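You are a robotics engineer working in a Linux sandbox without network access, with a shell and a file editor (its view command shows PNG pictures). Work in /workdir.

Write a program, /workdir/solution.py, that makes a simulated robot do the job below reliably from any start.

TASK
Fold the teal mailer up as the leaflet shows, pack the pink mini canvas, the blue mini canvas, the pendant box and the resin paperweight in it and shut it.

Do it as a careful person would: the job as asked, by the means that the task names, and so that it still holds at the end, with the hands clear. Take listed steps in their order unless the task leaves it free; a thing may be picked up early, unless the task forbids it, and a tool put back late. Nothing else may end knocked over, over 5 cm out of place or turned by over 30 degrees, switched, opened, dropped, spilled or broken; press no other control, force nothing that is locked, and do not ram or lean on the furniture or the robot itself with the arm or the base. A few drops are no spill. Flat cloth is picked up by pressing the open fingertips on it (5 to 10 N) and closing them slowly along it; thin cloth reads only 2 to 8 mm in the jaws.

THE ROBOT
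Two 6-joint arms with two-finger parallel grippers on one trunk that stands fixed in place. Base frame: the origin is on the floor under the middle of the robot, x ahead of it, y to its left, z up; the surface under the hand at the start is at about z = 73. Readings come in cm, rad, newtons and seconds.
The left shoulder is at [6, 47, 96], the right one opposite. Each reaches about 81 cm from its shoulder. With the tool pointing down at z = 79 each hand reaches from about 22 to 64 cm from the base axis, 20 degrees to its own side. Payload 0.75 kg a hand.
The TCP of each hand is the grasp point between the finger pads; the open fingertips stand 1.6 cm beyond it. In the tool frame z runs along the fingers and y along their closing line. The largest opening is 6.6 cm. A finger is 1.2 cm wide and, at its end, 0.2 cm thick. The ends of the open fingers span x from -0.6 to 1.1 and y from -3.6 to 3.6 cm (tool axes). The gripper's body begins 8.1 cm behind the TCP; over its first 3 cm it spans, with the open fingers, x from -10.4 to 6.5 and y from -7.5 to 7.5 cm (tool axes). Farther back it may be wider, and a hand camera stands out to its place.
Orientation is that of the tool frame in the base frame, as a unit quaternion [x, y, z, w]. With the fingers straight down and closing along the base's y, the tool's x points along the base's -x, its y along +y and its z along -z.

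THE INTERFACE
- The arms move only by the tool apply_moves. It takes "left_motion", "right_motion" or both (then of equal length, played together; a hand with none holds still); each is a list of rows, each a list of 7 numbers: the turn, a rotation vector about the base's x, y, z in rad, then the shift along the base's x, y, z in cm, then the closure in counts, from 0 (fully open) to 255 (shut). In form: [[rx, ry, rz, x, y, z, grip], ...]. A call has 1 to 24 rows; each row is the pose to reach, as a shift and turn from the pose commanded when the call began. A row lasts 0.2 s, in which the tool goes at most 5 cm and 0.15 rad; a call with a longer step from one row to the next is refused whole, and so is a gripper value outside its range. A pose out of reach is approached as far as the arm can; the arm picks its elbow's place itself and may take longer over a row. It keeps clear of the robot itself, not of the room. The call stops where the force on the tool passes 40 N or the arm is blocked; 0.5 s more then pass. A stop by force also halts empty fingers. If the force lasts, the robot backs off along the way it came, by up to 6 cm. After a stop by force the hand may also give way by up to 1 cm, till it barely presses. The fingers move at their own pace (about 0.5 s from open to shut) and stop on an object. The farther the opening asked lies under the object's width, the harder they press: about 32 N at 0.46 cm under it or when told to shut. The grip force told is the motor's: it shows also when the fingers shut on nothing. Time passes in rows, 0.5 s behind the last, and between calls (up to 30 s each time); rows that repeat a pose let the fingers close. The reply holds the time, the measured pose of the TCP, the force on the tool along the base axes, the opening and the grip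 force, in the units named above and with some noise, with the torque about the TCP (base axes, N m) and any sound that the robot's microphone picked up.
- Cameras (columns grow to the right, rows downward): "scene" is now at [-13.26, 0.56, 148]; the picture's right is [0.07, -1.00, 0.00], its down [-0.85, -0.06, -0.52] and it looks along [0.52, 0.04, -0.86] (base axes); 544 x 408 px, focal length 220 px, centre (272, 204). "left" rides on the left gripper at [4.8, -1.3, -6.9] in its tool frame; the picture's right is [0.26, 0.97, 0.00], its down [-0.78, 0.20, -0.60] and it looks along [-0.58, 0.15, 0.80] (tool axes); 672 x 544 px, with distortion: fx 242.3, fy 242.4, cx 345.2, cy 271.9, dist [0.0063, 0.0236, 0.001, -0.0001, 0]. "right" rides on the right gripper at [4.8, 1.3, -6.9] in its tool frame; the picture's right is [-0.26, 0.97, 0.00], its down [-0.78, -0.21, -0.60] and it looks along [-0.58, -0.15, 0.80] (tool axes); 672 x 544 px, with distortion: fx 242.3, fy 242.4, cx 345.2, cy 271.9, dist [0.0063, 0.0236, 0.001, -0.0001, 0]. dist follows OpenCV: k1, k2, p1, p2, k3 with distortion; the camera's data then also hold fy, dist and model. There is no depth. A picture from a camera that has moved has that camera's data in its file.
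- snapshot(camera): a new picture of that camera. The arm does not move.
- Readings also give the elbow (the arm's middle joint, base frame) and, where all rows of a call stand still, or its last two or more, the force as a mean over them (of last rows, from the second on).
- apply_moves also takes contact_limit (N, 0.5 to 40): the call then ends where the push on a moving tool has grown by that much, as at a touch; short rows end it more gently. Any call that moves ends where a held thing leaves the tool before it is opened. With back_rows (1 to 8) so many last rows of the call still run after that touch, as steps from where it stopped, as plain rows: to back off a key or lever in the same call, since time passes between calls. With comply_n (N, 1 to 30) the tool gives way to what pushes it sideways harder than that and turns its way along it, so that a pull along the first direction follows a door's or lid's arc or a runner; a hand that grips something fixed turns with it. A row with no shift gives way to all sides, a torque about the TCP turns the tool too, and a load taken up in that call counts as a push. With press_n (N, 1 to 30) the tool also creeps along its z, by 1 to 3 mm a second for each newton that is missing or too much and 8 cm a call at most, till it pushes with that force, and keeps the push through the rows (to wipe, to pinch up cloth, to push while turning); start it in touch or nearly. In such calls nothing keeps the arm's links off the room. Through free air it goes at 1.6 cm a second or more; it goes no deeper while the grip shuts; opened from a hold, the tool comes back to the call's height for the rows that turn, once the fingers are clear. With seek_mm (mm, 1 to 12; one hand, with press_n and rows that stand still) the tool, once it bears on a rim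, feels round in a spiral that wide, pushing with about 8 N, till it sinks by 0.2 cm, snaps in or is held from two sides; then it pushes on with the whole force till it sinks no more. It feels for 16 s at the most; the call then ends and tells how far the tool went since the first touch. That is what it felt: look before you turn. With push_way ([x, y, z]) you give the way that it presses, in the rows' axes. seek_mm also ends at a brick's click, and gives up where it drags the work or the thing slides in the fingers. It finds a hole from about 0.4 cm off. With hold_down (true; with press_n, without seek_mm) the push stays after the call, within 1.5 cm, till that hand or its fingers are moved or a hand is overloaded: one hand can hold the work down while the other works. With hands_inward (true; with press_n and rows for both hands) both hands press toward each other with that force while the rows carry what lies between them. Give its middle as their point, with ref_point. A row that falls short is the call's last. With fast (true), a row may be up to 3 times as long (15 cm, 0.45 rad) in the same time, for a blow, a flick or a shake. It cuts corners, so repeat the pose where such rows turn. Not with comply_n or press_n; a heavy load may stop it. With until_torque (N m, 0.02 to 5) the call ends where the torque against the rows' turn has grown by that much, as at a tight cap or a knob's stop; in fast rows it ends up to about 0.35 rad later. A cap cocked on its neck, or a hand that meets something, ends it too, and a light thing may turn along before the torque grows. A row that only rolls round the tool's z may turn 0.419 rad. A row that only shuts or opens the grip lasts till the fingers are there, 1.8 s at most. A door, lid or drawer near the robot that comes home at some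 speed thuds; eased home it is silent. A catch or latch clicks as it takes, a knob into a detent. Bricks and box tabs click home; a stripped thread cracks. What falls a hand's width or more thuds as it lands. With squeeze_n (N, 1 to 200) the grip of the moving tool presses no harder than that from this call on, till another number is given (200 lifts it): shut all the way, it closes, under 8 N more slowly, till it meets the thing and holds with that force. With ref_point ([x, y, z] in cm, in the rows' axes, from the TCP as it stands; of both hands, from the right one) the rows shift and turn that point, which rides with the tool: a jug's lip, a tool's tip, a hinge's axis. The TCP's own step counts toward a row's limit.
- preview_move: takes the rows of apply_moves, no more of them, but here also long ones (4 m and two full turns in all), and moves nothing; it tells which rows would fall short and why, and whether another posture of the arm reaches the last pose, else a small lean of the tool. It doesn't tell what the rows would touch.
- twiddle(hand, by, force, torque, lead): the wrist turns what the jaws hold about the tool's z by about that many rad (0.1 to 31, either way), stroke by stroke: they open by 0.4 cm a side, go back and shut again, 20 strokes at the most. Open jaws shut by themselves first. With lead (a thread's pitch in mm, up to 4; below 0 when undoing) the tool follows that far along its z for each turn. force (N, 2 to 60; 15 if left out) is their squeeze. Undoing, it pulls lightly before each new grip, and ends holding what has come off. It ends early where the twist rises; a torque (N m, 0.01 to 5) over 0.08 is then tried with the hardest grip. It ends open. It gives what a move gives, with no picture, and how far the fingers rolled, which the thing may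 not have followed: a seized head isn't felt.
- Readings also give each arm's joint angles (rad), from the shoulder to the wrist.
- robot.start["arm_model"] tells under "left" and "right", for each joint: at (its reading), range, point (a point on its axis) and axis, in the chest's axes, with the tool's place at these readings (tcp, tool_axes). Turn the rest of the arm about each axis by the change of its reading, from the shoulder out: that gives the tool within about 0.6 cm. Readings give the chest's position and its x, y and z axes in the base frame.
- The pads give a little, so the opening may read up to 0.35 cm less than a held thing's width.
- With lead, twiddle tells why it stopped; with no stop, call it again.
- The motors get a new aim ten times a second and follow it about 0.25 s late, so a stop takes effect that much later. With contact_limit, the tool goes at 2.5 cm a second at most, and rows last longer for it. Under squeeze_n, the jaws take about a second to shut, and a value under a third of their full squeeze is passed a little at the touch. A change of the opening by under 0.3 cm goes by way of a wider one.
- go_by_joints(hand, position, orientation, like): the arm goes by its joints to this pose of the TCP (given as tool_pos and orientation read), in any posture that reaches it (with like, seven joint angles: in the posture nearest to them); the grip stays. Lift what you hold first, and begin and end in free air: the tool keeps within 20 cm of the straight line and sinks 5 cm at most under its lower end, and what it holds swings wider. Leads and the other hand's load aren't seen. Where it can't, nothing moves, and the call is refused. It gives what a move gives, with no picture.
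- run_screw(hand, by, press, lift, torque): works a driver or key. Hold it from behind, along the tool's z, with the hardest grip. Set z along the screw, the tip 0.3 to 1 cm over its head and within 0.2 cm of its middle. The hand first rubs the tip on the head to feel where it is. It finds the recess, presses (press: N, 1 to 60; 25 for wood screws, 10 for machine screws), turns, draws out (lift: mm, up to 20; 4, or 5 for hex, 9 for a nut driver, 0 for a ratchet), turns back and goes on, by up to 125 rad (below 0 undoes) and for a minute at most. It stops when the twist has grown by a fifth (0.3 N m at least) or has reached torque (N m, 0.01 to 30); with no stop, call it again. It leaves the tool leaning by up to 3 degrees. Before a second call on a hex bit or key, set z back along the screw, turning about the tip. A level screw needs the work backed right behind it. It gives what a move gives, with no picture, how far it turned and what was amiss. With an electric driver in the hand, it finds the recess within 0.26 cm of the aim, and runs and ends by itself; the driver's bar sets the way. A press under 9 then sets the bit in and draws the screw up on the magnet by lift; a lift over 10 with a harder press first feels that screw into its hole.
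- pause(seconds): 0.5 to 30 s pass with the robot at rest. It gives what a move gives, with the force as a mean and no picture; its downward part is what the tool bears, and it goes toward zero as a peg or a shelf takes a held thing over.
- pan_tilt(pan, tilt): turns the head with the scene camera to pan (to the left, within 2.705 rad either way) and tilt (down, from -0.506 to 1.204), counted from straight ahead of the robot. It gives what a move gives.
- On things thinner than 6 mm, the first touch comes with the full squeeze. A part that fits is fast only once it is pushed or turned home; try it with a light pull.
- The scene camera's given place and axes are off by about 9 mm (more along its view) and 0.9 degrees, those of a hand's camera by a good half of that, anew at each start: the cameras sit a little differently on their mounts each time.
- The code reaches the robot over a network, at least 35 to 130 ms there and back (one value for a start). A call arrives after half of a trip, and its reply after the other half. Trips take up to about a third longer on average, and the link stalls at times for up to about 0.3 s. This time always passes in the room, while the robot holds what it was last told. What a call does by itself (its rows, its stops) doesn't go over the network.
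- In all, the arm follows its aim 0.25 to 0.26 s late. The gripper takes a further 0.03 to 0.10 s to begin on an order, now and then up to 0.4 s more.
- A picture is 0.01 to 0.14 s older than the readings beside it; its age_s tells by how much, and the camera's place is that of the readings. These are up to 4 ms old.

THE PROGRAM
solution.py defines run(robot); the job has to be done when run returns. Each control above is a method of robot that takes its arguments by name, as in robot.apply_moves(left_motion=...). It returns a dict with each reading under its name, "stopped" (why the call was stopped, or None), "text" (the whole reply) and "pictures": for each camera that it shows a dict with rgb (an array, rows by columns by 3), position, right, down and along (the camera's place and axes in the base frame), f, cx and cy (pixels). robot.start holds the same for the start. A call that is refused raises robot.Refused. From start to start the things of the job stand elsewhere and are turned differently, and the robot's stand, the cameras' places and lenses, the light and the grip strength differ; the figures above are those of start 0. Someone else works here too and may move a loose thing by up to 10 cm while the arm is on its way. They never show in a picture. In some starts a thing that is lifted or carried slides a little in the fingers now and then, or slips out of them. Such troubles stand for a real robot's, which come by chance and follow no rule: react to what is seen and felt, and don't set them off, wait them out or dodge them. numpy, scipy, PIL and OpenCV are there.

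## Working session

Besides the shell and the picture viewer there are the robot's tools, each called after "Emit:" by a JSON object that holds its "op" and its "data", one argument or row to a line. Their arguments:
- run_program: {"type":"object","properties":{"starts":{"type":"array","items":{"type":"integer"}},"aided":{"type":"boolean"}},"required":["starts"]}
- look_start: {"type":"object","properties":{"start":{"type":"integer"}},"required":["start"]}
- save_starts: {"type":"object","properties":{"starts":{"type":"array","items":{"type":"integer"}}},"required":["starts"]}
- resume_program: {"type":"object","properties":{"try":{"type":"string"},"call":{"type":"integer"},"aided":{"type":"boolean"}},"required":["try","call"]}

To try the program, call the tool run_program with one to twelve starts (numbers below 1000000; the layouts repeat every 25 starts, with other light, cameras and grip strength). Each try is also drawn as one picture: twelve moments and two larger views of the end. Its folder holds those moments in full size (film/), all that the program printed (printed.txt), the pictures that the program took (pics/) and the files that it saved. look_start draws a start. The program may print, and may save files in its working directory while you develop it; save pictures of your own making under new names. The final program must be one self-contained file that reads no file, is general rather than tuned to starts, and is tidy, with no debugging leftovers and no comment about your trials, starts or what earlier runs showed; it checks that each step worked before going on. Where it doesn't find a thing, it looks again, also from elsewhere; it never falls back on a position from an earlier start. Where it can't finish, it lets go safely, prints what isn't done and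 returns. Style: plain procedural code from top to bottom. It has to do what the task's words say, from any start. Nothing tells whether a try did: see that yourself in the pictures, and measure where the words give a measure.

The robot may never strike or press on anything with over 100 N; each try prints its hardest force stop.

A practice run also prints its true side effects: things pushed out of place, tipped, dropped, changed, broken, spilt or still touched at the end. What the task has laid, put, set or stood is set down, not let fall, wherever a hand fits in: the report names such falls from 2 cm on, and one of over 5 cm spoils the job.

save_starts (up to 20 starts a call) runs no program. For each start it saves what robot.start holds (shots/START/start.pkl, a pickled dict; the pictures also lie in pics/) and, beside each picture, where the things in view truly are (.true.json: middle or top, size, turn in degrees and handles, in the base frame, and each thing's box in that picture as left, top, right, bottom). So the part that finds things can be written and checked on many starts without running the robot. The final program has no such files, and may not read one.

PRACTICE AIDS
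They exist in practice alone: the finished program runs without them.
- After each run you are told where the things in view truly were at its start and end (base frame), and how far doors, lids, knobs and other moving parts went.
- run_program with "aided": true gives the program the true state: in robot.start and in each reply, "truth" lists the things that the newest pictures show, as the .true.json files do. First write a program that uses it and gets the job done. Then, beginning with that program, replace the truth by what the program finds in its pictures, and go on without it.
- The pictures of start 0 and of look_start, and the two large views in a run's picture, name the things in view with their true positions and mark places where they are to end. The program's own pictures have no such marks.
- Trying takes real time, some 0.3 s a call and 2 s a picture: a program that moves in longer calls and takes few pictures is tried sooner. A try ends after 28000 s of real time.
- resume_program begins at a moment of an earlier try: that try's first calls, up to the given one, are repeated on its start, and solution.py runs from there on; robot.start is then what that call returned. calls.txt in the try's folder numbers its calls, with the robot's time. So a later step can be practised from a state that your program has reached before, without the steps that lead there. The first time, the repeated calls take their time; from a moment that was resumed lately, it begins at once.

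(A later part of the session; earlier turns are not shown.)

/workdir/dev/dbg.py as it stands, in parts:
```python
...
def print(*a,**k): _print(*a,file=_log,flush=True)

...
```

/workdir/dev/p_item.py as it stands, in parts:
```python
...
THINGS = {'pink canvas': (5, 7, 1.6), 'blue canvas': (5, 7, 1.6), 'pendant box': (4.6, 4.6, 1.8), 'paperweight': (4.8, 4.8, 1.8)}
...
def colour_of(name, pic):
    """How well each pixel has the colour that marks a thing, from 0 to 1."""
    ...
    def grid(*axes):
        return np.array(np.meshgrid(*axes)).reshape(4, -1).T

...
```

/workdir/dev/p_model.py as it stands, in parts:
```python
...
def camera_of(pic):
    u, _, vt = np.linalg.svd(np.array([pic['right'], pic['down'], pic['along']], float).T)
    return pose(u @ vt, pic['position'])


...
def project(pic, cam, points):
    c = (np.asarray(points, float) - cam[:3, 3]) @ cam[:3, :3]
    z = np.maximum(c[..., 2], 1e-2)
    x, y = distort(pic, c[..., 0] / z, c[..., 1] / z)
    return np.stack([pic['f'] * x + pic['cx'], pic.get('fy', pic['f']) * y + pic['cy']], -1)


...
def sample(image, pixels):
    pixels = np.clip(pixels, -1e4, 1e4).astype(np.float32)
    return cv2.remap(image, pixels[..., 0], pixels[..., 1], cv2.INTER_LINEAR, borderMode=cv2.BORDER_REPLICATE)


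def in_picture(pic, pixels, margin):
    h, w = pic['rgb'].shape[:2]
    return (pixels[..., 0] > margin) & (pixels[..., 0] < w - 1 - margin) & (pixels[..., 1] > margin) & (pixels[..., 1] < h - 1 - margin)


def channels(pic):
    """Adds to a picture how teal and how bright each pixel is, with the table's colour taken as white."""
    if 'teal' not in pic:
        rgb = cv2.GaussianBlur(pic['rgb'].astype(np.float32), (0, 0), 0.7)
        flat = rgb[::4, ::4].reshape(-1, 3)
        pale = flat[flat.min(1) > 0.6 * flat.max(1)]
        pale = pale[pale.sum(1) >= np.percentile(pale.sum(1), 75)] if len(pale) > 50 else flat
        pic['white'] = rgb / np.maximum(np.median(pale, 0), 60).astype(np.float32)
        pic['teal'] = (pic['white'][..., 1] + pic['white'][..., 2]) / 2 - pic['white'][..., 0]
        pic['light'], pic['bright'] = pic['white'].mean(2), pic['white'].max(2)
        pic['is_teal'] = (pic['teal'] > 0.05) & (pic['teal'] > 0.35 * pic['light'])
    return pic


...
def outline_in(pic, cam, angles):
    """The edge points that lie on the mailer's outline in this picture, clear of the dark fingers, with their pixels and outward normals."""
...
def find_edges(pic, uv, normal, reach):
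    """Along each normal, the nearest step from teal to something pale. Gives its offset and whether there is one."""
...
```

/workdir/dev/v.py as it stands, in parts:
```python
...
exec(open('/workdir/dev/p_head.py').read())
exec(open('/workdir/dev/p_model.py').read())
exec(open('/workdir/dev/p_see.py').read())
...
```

```bash
cd /workdir/dev; cat > t_col3.py <<'E'
exec(open('/workdir/dev/off.py').read())
import json,glob,sys
from PIL import Image
def load(p):
    d=json.load(open(p[:-4]+'.json')); d['rgb']=np.array(Image.open(p).convert('RGB')); return d
N={'pink canvas':'pink mini canvas','blue canvas':'blue mini canvas','paperweight':'resin paperweight','pendant box':'pendant box'}
disc = cv2.getStructuringElement(cv2.MORPH_ELLIPSE, (25, 25)).astype(np.float32)
ring = np.pad(disc, 10) - 0.7 * (cv2.getStructuringElement(cv2.MORPH_ELLIPSE, (45, 45)) - cv2.dilate(np.pad(disc, 10), np.ones((7, 7))))
ab=lambda v,l,s:np.clip((v-l)/s,0,1)
R={}
for d in sorted(glob.glob('/workdir/shots/*'),key=lambda d:int(d.split('/')[-1])):
    tr=json.load(open(d+'/pics/000_scene.true.json')); tr=tr if isinstance(tr,list) else tr['things']; tr={e['name']:e for e in tr}
    pic=load(d+'/pics/000_scene.png'); W=channels(pic)['white']; cam=camera_of(pic)
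    xs,ys=np.arange(22,68.1,.25),np.arange(-50,48.1,.25); grid=np.stack(np.broadcast_arrays(xs[:,None],ys,75.2),-1); uv=project(pic,cam,grid); ins=in_picture(pic,uv,2)
    L=sample(pic['light'],uv).astype(np.float32); sd=np.sqrt(np.maximum(cv2.GaussianBlur((L-cv2.GaussianBlur(L,(0,0),3))**2,(0,0),3),0))
    r,g,b=np.moveaxis(W/(W.sum(2,keepdims=True)+0.15),2,0); lit=np.clip((W.max(2)-0.2)*8,0,1)
    V={(n,'now'):colour_of(n,pic) for n in THINGS}
    V['blue canvas','hue']=lit*ab(b-r,.03,.08)*ab(b-g-.12*(g-r),0,.04)*ab(g-r-0.1*(b-r),0,0.015)
    V['blue canvas','hue+sat']=lit*ab(b-r,.05,.08)*ab(b-g-.12*(g-r),0,.04)*ab(g-r-0.1*(b-r),0,0.015)
    V['pink canvas','loose']=lit*ab(r-g,.04,.1)*ab(b-g+.2*(r-g),-.01,.03)*ab(r-b,0,.03)
    for (n,tag),m in V.items():
        if N[n] not in tr: continue
        t=np.array(tr[N[n]]['centre'][:2]); near=np.linalg.norm(grid[...,:2]-t,axis=2)<7
        M=sample(m.astype(np.float32),uv)*ins
        for tx,MM in (('',M),('*tex',M*ab(sd,0.01,0.04))):
            if tx and 'canvas' not in n: continue
            sc=cv2.GaussianBlur(cv2.filter2D(MM.astype(np.float32),-1,ring/disc.sum()),(0,0),2)
            R.setdefault((n,tag+tx),[]).append((sc[near].max(),sc[~near].max(),int(d.split('/')[-1])))
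for k,r in R.items():
    r=np.array(r); q=r[:,1]/r[:,0]; i=np.argsort(-q)[:3]; j=np.argsort(r[:,0])[:3]
    print(k,len(r),'own low',r[j,0].round(2),r[j,2],'med',np.median(r[:,0]).round(2),'other max',r[:,1].max().round(2),'worst ratio',q[i].round(2),r[i,2])
E
python3 t_col3.py
```

```text
('pink canvas', 'now') 45 own low [0.01 0.01 0.02] [110. 115. 104.] med 0.15 other max 0.08 worst ratio [3.2  2.88 1.51] [110. 115. 104.]
('pink canvas', 'now*tex') 45 own low [0.01 0.01 0.02] [110. 115. 104.] med 0.15 other max 0.08 worst ratio [3.2  2.88 1.51] [110. 115. 104.]
('blue canvas', 'now') 45 own low [0.13 0.15 0.16] [103. 101. 119.] med 0.39 other max 0.26 worst ratio [0.58 0.54 0.53] [ 11. 113.   0.]
('blue canvas', 'now*tex') 45 own low [0.13 0.15 0.16] [103. 101. 119.] med 0.39 other max 0.43 worst ratio [0.82 0.81 0.72] [104.   0. 110.]
('pendant box', 'now') 45 own low [0.15 0.36 0.41] [112.  12. 115.] med 0.62 other max 0.32 worst ratio [0.48 0.4  0.34] [  8. 103. 108.]
('paperweight', 'now') 45 own low [0.04 0.1  0.11] [115. 110.  15.] med 0.27 other max 0.08 worst ratio [1.1  0.41 0.36] [115. 108. 105.]
('blue canvas', 'hue') 45 own low [0.09 0.1  0.12] [103. 119.   7.] med 0.37 other max 0.28 worst ratio [0.57 0.52 0.51] [ 11.  16. 113.]
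('blue canvas', 'hue*tex') 45 own low [0.09 0.1  0.12] [103. 119.   7.] med 0.37 other max 0.43 worst ratio [0.73 0.72 0.67] [ 16. 104.   0.]
('blue canvas', 'hue+sat') 45 own low [0.02 0.03 0.05] [103. 119. 117.] med 0.22 other max 0.32 worst ratio [1.06 0.94 0.77] [19. 16. 11.]
('blue canvas', 'hue+sat*tex') 45 own low [0.02 0.03 0.05] [103. 119. 117.] med 0.22 other max 0.37 worst ratio [1.25 0.81 0.77] [ 16.  11. 104.]
('pink canvas', 'loose') 45 own low [0.01 0.01 0.02] [110. 115. 104.] med 0.15 other max 0.08 worst ratio [5.36 3.68 2.6 ] [110. 115. 104.]
('pink canvas', 'loose*tex') 45 own low [0.01 0.01 0.02] [110. 115. 104.] med 0.15 other max 0.08 worst ratio [5.35 3.68 2.6 ] [110. 115. 104.]
```

```bash
cd /workdir/dev; python3 - <<'E'
exec(open('/workdir/dev/off.py').read())
import json
from PIL import Image
def load(p):
    d=json.load(open(p[:-4]+'.json')); d['rgb']=np.array(Image.open(p).convert('RGB')); return d
W=Image.new('RGB',(1632,1224))
for i,n in enumerate((110,115,104,112,103,0)):
    pic=channels(load(f'/workdir/shots/{n}/pics/000_scene.png'))
    W.paste(Image.fromarray(pic['rgb']),(i%3*544,i//3*612))
    W.paste(Image.fromarray(np.clip(pic['white']*220,0,255).astype(np.uint8)[70:274]),(i%3*544,i//3*612+408))
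W.save('m.png')
E
```

```text
(no output)
```

View /workdir/dev/m.png

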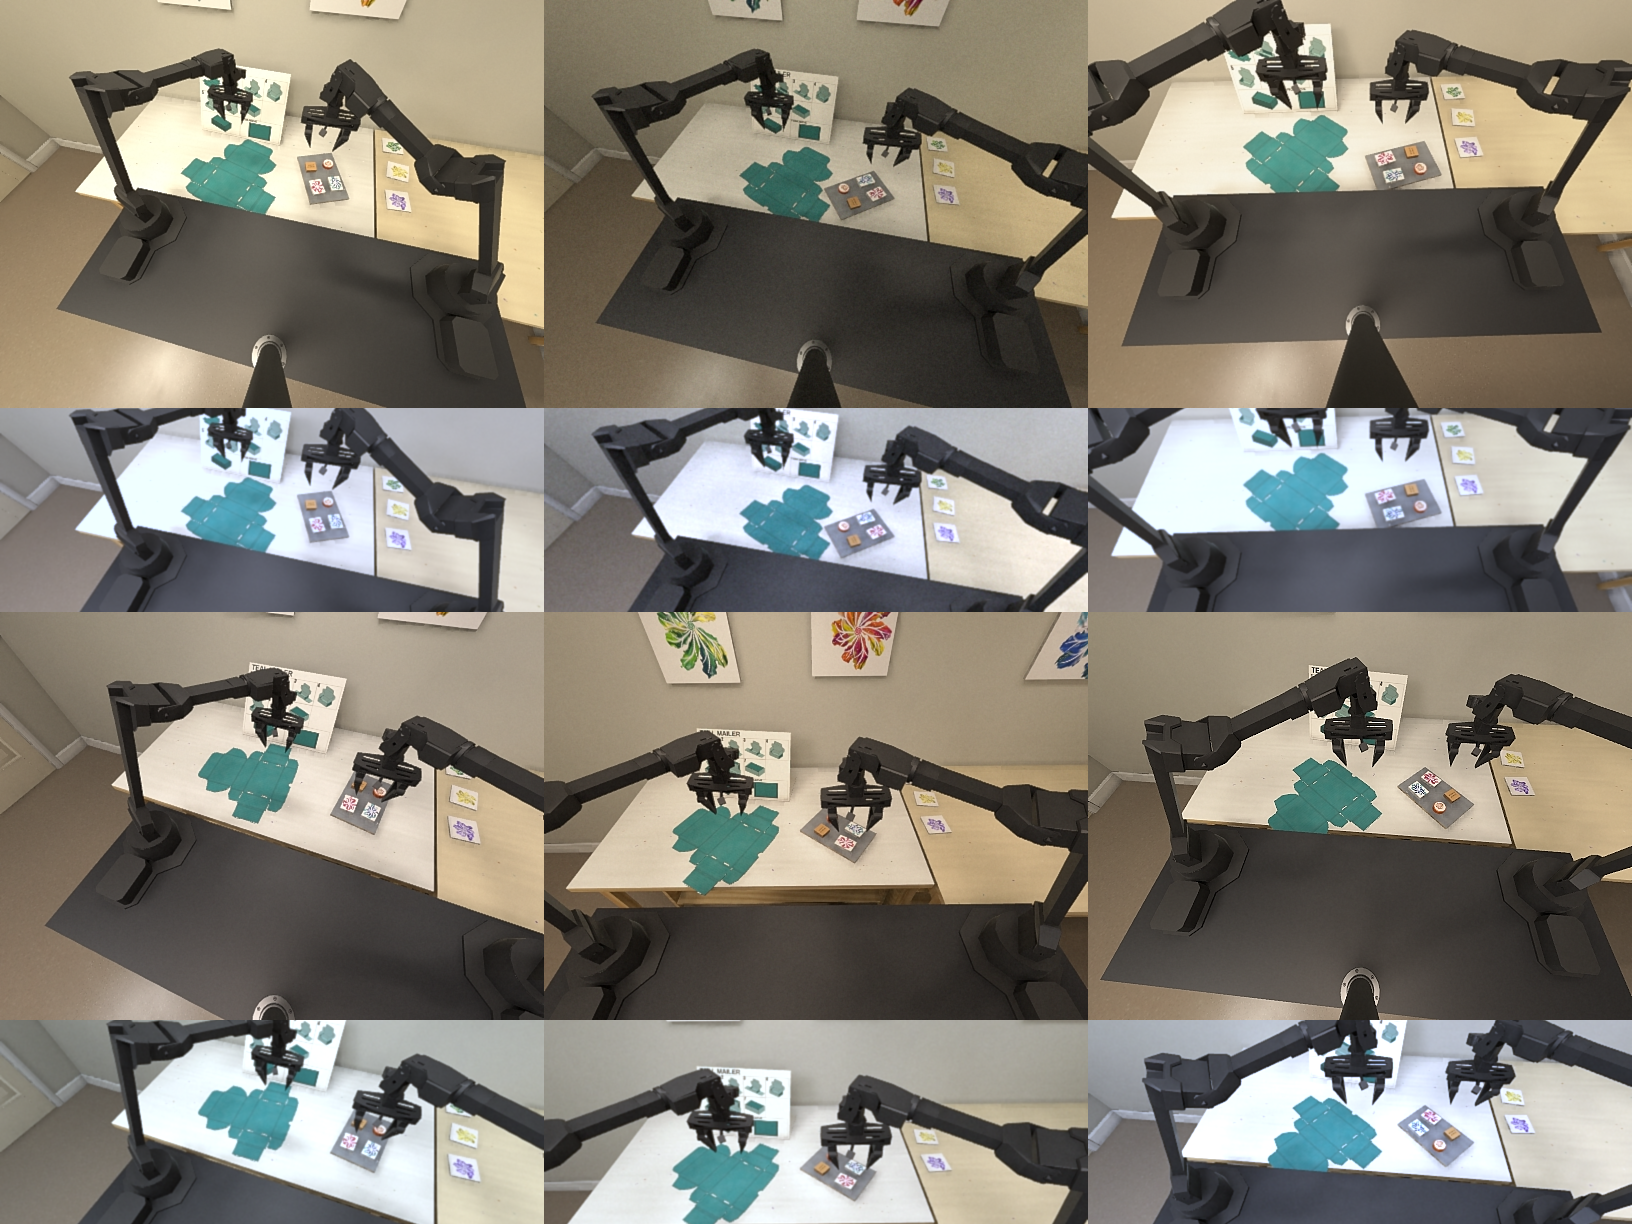

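```bash
cd /workdir/dev; python3 - <<'E'
def sub(f,a,b,n=1):
    s=open(f).read(); assert s.count(a)==n,(f,a[:60],s.count(a)); open(f,'w').write(s.replace(a,b))
sub('p_model.py','''        pic['white'] = rgb / np.maximum(np.median(pale, 0), 60).astype(np.float32)
''','''        cast_of_light = np.median(flat[flat.min(1) >= np.percentile(flat.min(1), 96)], 0) + 1
        pic['white'] = rgb / np.maximum(cast_of_light * np.median(pale, 0).mean() / cast_of_light.mean(), 60).astype(np.float32)
''')
E
python3 t_col3.py; cat > t_wb.py <<'E'
exec(open('/workdir/dev/off.py').read())
import glob,random
new=channels
exec(open('/workdir/dev/old85/p_model.py').read()); old=channels
fs=sorted(glob.glob('/workdir/runs/085_start*/look*.pkl')); random.seed(0); R=[]
for f in random.sample(fs,300):
    d=pickle.load(open(f,'rb')); o=[]
    for ch in (old,new):
        pic=ch(dict(d['pic'])); rim,uv,nm=outline_in(pic,d['cam'],d['angles'])
        if len(rim)<10: break
        off,fd=find_edges(pic,uv,nm,3); o.append((np.sum(fd&(np.abs(off)<1.5))/len(rim),np.median(pic['rgb'].reshape(-1,3)[::50]/np.maximum(pic['white'].reshape(-1,3)[::50],1e-3),0)))
    if len(o)==2: R.append((o[0][0],o[1][0],(o[1][1][2]/o[1][1][0])/(o[0][1][2]/o[0][1][0]),f))
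a=np.array([r[:3] for r in R]); print(a.mean(0),np.percentile(a[:,1]-a[:,0],[0,2,10,50,90,98,100]),np.percentile(a[:,2],[0,2,50,98,100]))
for r in sorted(R,key=lambda r:r[1]-r[0])[:4]: print(r)
E
python3 t_wb.py
```

```text
('pink canvas', 'now') 45 own low [0.08 0.09 0.11] [ 16.  12. 115.] med 0.22 other max 0.11 worst ratio [0.49 0.33 0.32] [ 13.   5. 106.]
('pink canvas', 'now*tex') 45 own low [0.08 0.09 0.11] [ 16.  12. 115.] med 0.22 other max 0.11 worst ratio [0.49 0.32 0.32] [ 13.   5. 106.]
('blue canvas', 'now') 45 own low [0.01 0.01 0.04] [ 15. 110. 104.] med 0.2 other max 0.11 worst ratio [0.35 0.32 0.24] [ 13. 110.   5.]
('blue canvas', 'now*tex') 45 own low [0.01 0.01 0.04] [ 15. 110. 104.] med 0.2 other max 0.11 worst ratio [0.35 0.33 0.24] [ 13. 110.   5.]
('pendant box', 'now') 45 own low [0.24 0.42 0.47] [112.  12. 116.] med 0.69 other max 0.46 worst ratio [0.65 0.59 0.56] [  5. 105.   8.]
('paperweight', 'now') 45 own low [0.14 0.17 0.22] [103.  12. 118.] med 0.35 other max 0.06 worst ratio [0.18 0.18 0.13] [ 18. 105.  12.]
('blue canvas', 'hue') 45 own low [0.   0.   0.02] [ 15. 110. 104.] med 0.13 other max 0.14 worst ratio [0.79 0.51 0.34] [110.  13.   5.]
('blue canvas', 'hue*tex') 45 own low [0.   0.   0.02] [ 15. 110. 104.] med 0.13 other max 0.13 worst ratio [0.79 0.51 0.34] [110.  13.   5.]
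('blue canvas', 'hue+sat') 45 own low [0. 0. 0.] [ 15. 110. 104.] med 0.05 other max 0.08 worst ratio [ inf 0.52 0.35] [110.  13.   5.]
('blue canvas', 'hue+sat*tex') 45 own low [0. 0. 0.] [ 15. 110. 104.] med 0.05 other max 0.07 worst ratio [ inf 0.53 0.35] [110.  13.   5.]
('pink canvas', 'loose') 45 own low [0.08 0.09 0.11] [ 16.  12. 115.] med 0.22 other max 0.11 worst ratio [0.49 0.33 0.32] [ 13.   5. 106.]
('pink canvas', 'loose*tex') 45 own low [0.08 0.09 0.11] [ 16.  12. 115.] med 0.22 other max 0.11 worst ratio [0.49 0.32 0.32] [ 13.   5. 106.]
[0.8 0.8 1. ] [-0.03 -0.01 -0.01  0.    0.01  0.01  0.03] [0.98 0.99 1.   1.04 1.09]
(np.float64(0.834061135371179), np.float64(0.8078602620087336), np.float32(1.0917393), '/workdir/runs/085_start8/look060.pkl')
(np.float64(0.8578947368421053), np.float64(0.8421052631578947), np.float32(0.99471086), '/workdir/runs/085_start7/look049.pkl')
(np.float64(0.64), np.float64(0.6266666666666667), np.float32(1.0118362), '/workdir/runs/085_start13/look072.pkl')
(np.float64(0.9156626506024096), np.float64(0.9036144578313253), np.float32(1.0349064), '/workdir/runs/085_start10/look043.pkl')/workdir/dev/t_col3.py:30: RuntimeWarning: divide by zero encountered in divide
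  r=np.array(r); q=r[:,1]/r[:,0]; i=np.argsort(-q)[:3]; j=np.argsort(r[:,0])[:3]
/workdir/dev/t_col3.py:30: RuntimeWarning: invalid value encountered in divide
  r=np.array(r); q=r[:,1]/r[:,0]; i=np.argsort(-q)[:3]; j=np.argsort(r[:,0])[:3]
```

```bash
cd /workdir/dev; python3 - <<'E'
exec(open('/workdir/dev/off.py').read())
import json
from PIL import Image
def load(p):
    d=json.load(open(p[:-4]+'.json')); d['rgb']=np.array(Image.open(p).convert('RGB')); return d
for n in (15,110,104,115,0,103,11,7,112):
    pic=channels(load(f'/workdir/shots/{n}/pics/000_scene.png')); cam=camera_of(pic)
    tr=json.load(open(f'/workdir/shots/{n}/pics/000_scene.true.json')); tr=tr if isinstance(tr,list) else tr['things']; tr={e['name']:e for e in tr}
    c=np.mean([tr[k]['centre'] for k in ('pink mini canvas','blue mini canvas','pendant box','resin paperweight')],0)
    def px(c,r,z): 
        g=np.stack(np.broadcast_arrays(c[0]+np.arange(-r,r+.1,.3)[:,None],c[1]+np.arange(-r,r+.1,.3),z),-1); return sample(pic['rgb'].astype(np.float32),project(pic,cam,g)).reshape(-1,3)
    ref=np.median(pic['rgb'].reshape(-1,3)[::50]/np.maximum(pic['white'].reshape(-1,3)[::50],1e-3),0)
    b=px(tr['blue mini canvas']['centre'],4,75.7); b=b[np.argsort(b[:,0]/b[:,2])[:60]].mean(0)
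    bo=np.median(px(c,9,74.1),0)
    print(n,'ref',ref.round(),(ref/ref.mean()),'board',bo.round(),bo/bo.mean(),'blue',b.round(),(b/ref)/((b/ref).sum()+.15))
E
```

```text
15 ref [230. 230. 220.] [1.01 1.01 0.97] board [156. 146. 135.] [1.07 1.   0.93] blue [177. 181. 192.] [0.3  0.31 0.34]
110 ref [214. 213. 190.] [1.04 1.04 0.93] board [157. 150. 134.] [1.07 1.02 0.91] blue [190. 192. 191.] [0.3  0.31 0.34]
104 ref [205. 199. 183.] [1.05 1.02 0.93] board [141. 131. 118.] [1.08 1.01 0.91] blue [152. 155. 160.] [0.29 0.31 0.34]
115 ref [166. 157. 138.] [1.08 1.02 0.9 ] board [116. 107.  94.] [1.1  1.01 0.89] blue [127. 130. 134.] [0.28 0.31 0.36]
0 ref [180. 170. 152.] [1.08 1.01 0.91] board [131. 123. 114.] [1.07 1.   0.93] blue [101. 107. 120.] [0.26 0.3  0.37]
103 ref [205. 191. 169.] [1.09 1.01 0.9 ] board [134. 122. 107.] [1.11 1.01 0.89] blue [156. 153. 155.] [0.29 0.3  0.35]
11 ref [197. 172. 151.] [1.14 0.99 0.87] board [132. 114. 102.] [1.14 0.98 0.88] blue [167. 155. 161.] [0.29 0.3  0.36]
7 ref [172. 167. 151.] [1.05 1.02 0.93] board [108. 104.  97.] [1.05 1.01 0.94] blue [105. 114. 120.] [0.27 0.31 0.36]
112 ref [203. 193. 180.] [1.06 1.   0.94] board [138. 130. 125.] [1.06 0.99 0.95] blue [149. 152. 164.] [0.28 0.31 0.35]
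```

```bash
cd /workdir/dev; wc -l p_*.py; cat mk.sh; cat p_head.py p_item.py
```

```text
   73 p_arm.py
   63 p_finger.py
   32 p_head.py
   82 p_item.py
   81 p_item2.py
  210 p_look.py
   43 p_main.py
  243 p_model.py
  135 p_move.py
  352 p_ops.py
  187 p_pack.py
   64 p_see.py
  135 p_shut.py
  206 p_side.py
 1906 total
#!/bin/bash
cd /workdir/dev; cat p_head.py p_model.py p_see.py p_finger.py p_arm.py p_move.py p_look.py p_ops.py p_side.py p_item.py p_pack.py p_shut.py p_main.py dbg.py "$@" > ../solution.py; python3 -m py_compile ../solution.py; date
import cv2
import numpy as np
from scipy.spatial.transform import Rotation as Rot

HANDS = ('left', 'right')
UP = np.array([0.0, 0.0, 1.0])
S = {}


def unit(v):
    return np.array(v, float) / np.linalg.norm(v)


def turn_about(axis, degrees):
    return cv2.Rodrigues(unit(axis) * np.radians(degrees))[0]


def frame(along, closing):
    """A tool orientation with the fingers along one direction, closing as nearly as can be along another."""
    z = unit(along)
    y = unit(closing - z * (np.array(closing) @ z))
    return np.c_[np.cross(y, z), y, z]


def flat_pose(x, y, yaw):
    return pose(turn_about(UP, yaw), [x, y, TABLE])


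def yaw_of(T):
    return np.degrees(np.arctan2(T[1, 0], T[0, 0]))




# ---------------------------------------------------------------- finding the things to pack
# name -> width, length, height
THINGS = {'pink canvas': (5, 7, 1.6), 'blue canvas': (5, 7, 1.6), 'pendant box': (4.6, 4.6, 1.8), 'paperweight': (4.8, 4.8, 1.8)}
BOARD = 1.1


def colour_of(name, pic):
    """How well each pixel has the colour that marks a thing, from 0 to 1."""
    white = channels(pic)['white']
    r, g, b = np.moveaxis(white / (white.sum(2, keepdims=True) + 0.15), 2, 0)
    lit = np.clip((white.max(2) - 0.2) * 8, 0, 1)

    def above(value, low, span):
        return np.clip((value - low) / span, 0, 1)

    if name == 'pink canvas':
        return lit * above(r - g, 0.04, 0.1) * above(b - g + 0.12 * (r - g), -0.01, 0.03) * above(r - b, 0.0, 0.03)
    if name == 'blue canvas':
        return lit * above(b - r, 0.03, 0.08) * above(b - g - 0.12 * (g - r), 0.0, 0.04) * above(g - r, -0.005, 0.02)
    redness = (r - g) / np.maximum(r - b, 0.05)
    if name == 'pendant box':
        return above(white[..., 0], 0.5, 0.15) * above(r - b, 0.09, 0.05) * above(redness, 0.34, 0.05) * above(-redness, -0.59, 0.05)
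    return lit * above(r - b, 0.04, 0.08) * above(redness, 0.57, 0.05) * above(-redness, -0.98, 0.1)


def spot_thing(name, pic, cam, centre, span, top):
    """The middle of the place that has most of a thing's colour, within a span of a centre, and how much it has."""
    xs, ys = (middle + np.arange(-half, half + 0.01, 0.25) for middle, half in zip(centre, span))
    grid = np.stack(np.broadcast_arrays(xs[:, None], ys, top), -1)
    uv = project(pic, cam, grid)
    marks = sample(colour_of(name, pic).astype(np.float32), uv) * in_picture(pic, uv, 2)
    disc = cv2.getStructuringElement(cv2.MORPH_ELLIPSE, (25, 25)).astype(np.float32)
    ring = np.pad(disc, 10) - 0.7 * (cv2.getStructuringElement(cv2.MORPH_ELLIPSE, (45, 45)) - cv2.dilate(np.pad(disc, 10), np.ones((7, 7))))
    score = cv2.GaussianBlur(cv2.filter2D(marks.astype(np.float32), -1, ring / disc.sum()), (0, 0), 2)
    return grid[np.unravel_index(score.argmax(), score.shape)], score.max()


def rim_of(name):
    """Points round a thing's top face, and their outward normals."""
    width, length, _ = THINGS[name]
    if name == 'paperweight':
        normals = np.array([(cosine(a), sine(a), 0) for a in range(0, 360, 8)])
        return normals * width / 2, normals
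    along = np.linspace(-0.44, 0.44, 12)
    points = [(s * width / 2, f * length, 0) for s in (-1, 1) for f in along] + [(f * width, s * length / 2, 0) for s in (-1, 1) for f in along]
    return np.array(points), np.repeat([(-1, 0, 0), (1, 0, 0), (0, -1, 0), (0, 1, 0)], 12, 0).astype(float)


def fit_thing(name, pic, cam, near, deep=1.0):
    """The pose of a thing's top face that best matches its outline in a picture, and how well it does (0 to 1)."""
    points, normals = rim_of(name)
    white, marks = channels(pic)['white'], colour_of(name, pic).astype(np.float32)
    sight = unit(near - cam[:3, 3])

    def score(trials, reach):
        c, s = np.cos(trials[:, 3:4]), np.sin(trials[:, 3:4])

        def turned(rim):
            return np.stack([c * rim[:, 0] - s * rim[:, 1], s * rim[:, 0] + c * rim[:, 1], c * rim[:, 2]], -1)

        out = turned(normals)
        rim = turned(points) + (near + trials[:, :3] * (1, 1, 0) + trials[:, 2:3] * sight / sight[2])[:, None]
        rim[..., 2] -= THINGS[name][2] * (np.sum((cam[:3, 3] - rim) * out, -1) > 0)
        inner, outer = (sample(white, project(pic, cam, rim + d * out)) for d in (-reach, reach))
        step = np.clip(np.abs(inner - outer).max(2) / 0.12, 0, 1) * (np.minimum(inner.max(2), outer.max(2)) > 0.25)
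        step -= 0.7 * sample(marks, project(pic, cam, rim + 0.5 * out))
        return step.mean(1) - 0.04 * np.sum(trials[:, :2] ** 2, 1) - 0.02 * trials[:, 2] ** 2

    def grid(*axes):
        return np.array(np.meshgrid(*axes)).reshape(4, -1).T

    turns = [0] if name == 'paperweight' else np.radians(np.arange(0, 90 if name == 'pendant box' else 180, 6))
    trials = grid(*[np.arange(-1.2, 1.21, 0.3)] * 2, [-deep, 0, deep], turns)
    best = trials[score(trials, 0.25).argmax()]
    for size, reach in ((0.12, 0.16), (0.06, 0.1), (0.04, 0.08)):
        steps = np.arange(-2, 3) * size
        trials = best + grid(steps, steps, 3 * steps * deep, steps / 4 * (len(turns) > 1))
        scores = score(trials, reach)
        best = trials[scores >= scores.max() - 0.01].mean(0)
    return pose(turn_about(UP, np.degrees(best[3])), near + best[:3] * (1, 1, 0) + best[2] * sight / sight[2]), scores.max()
```

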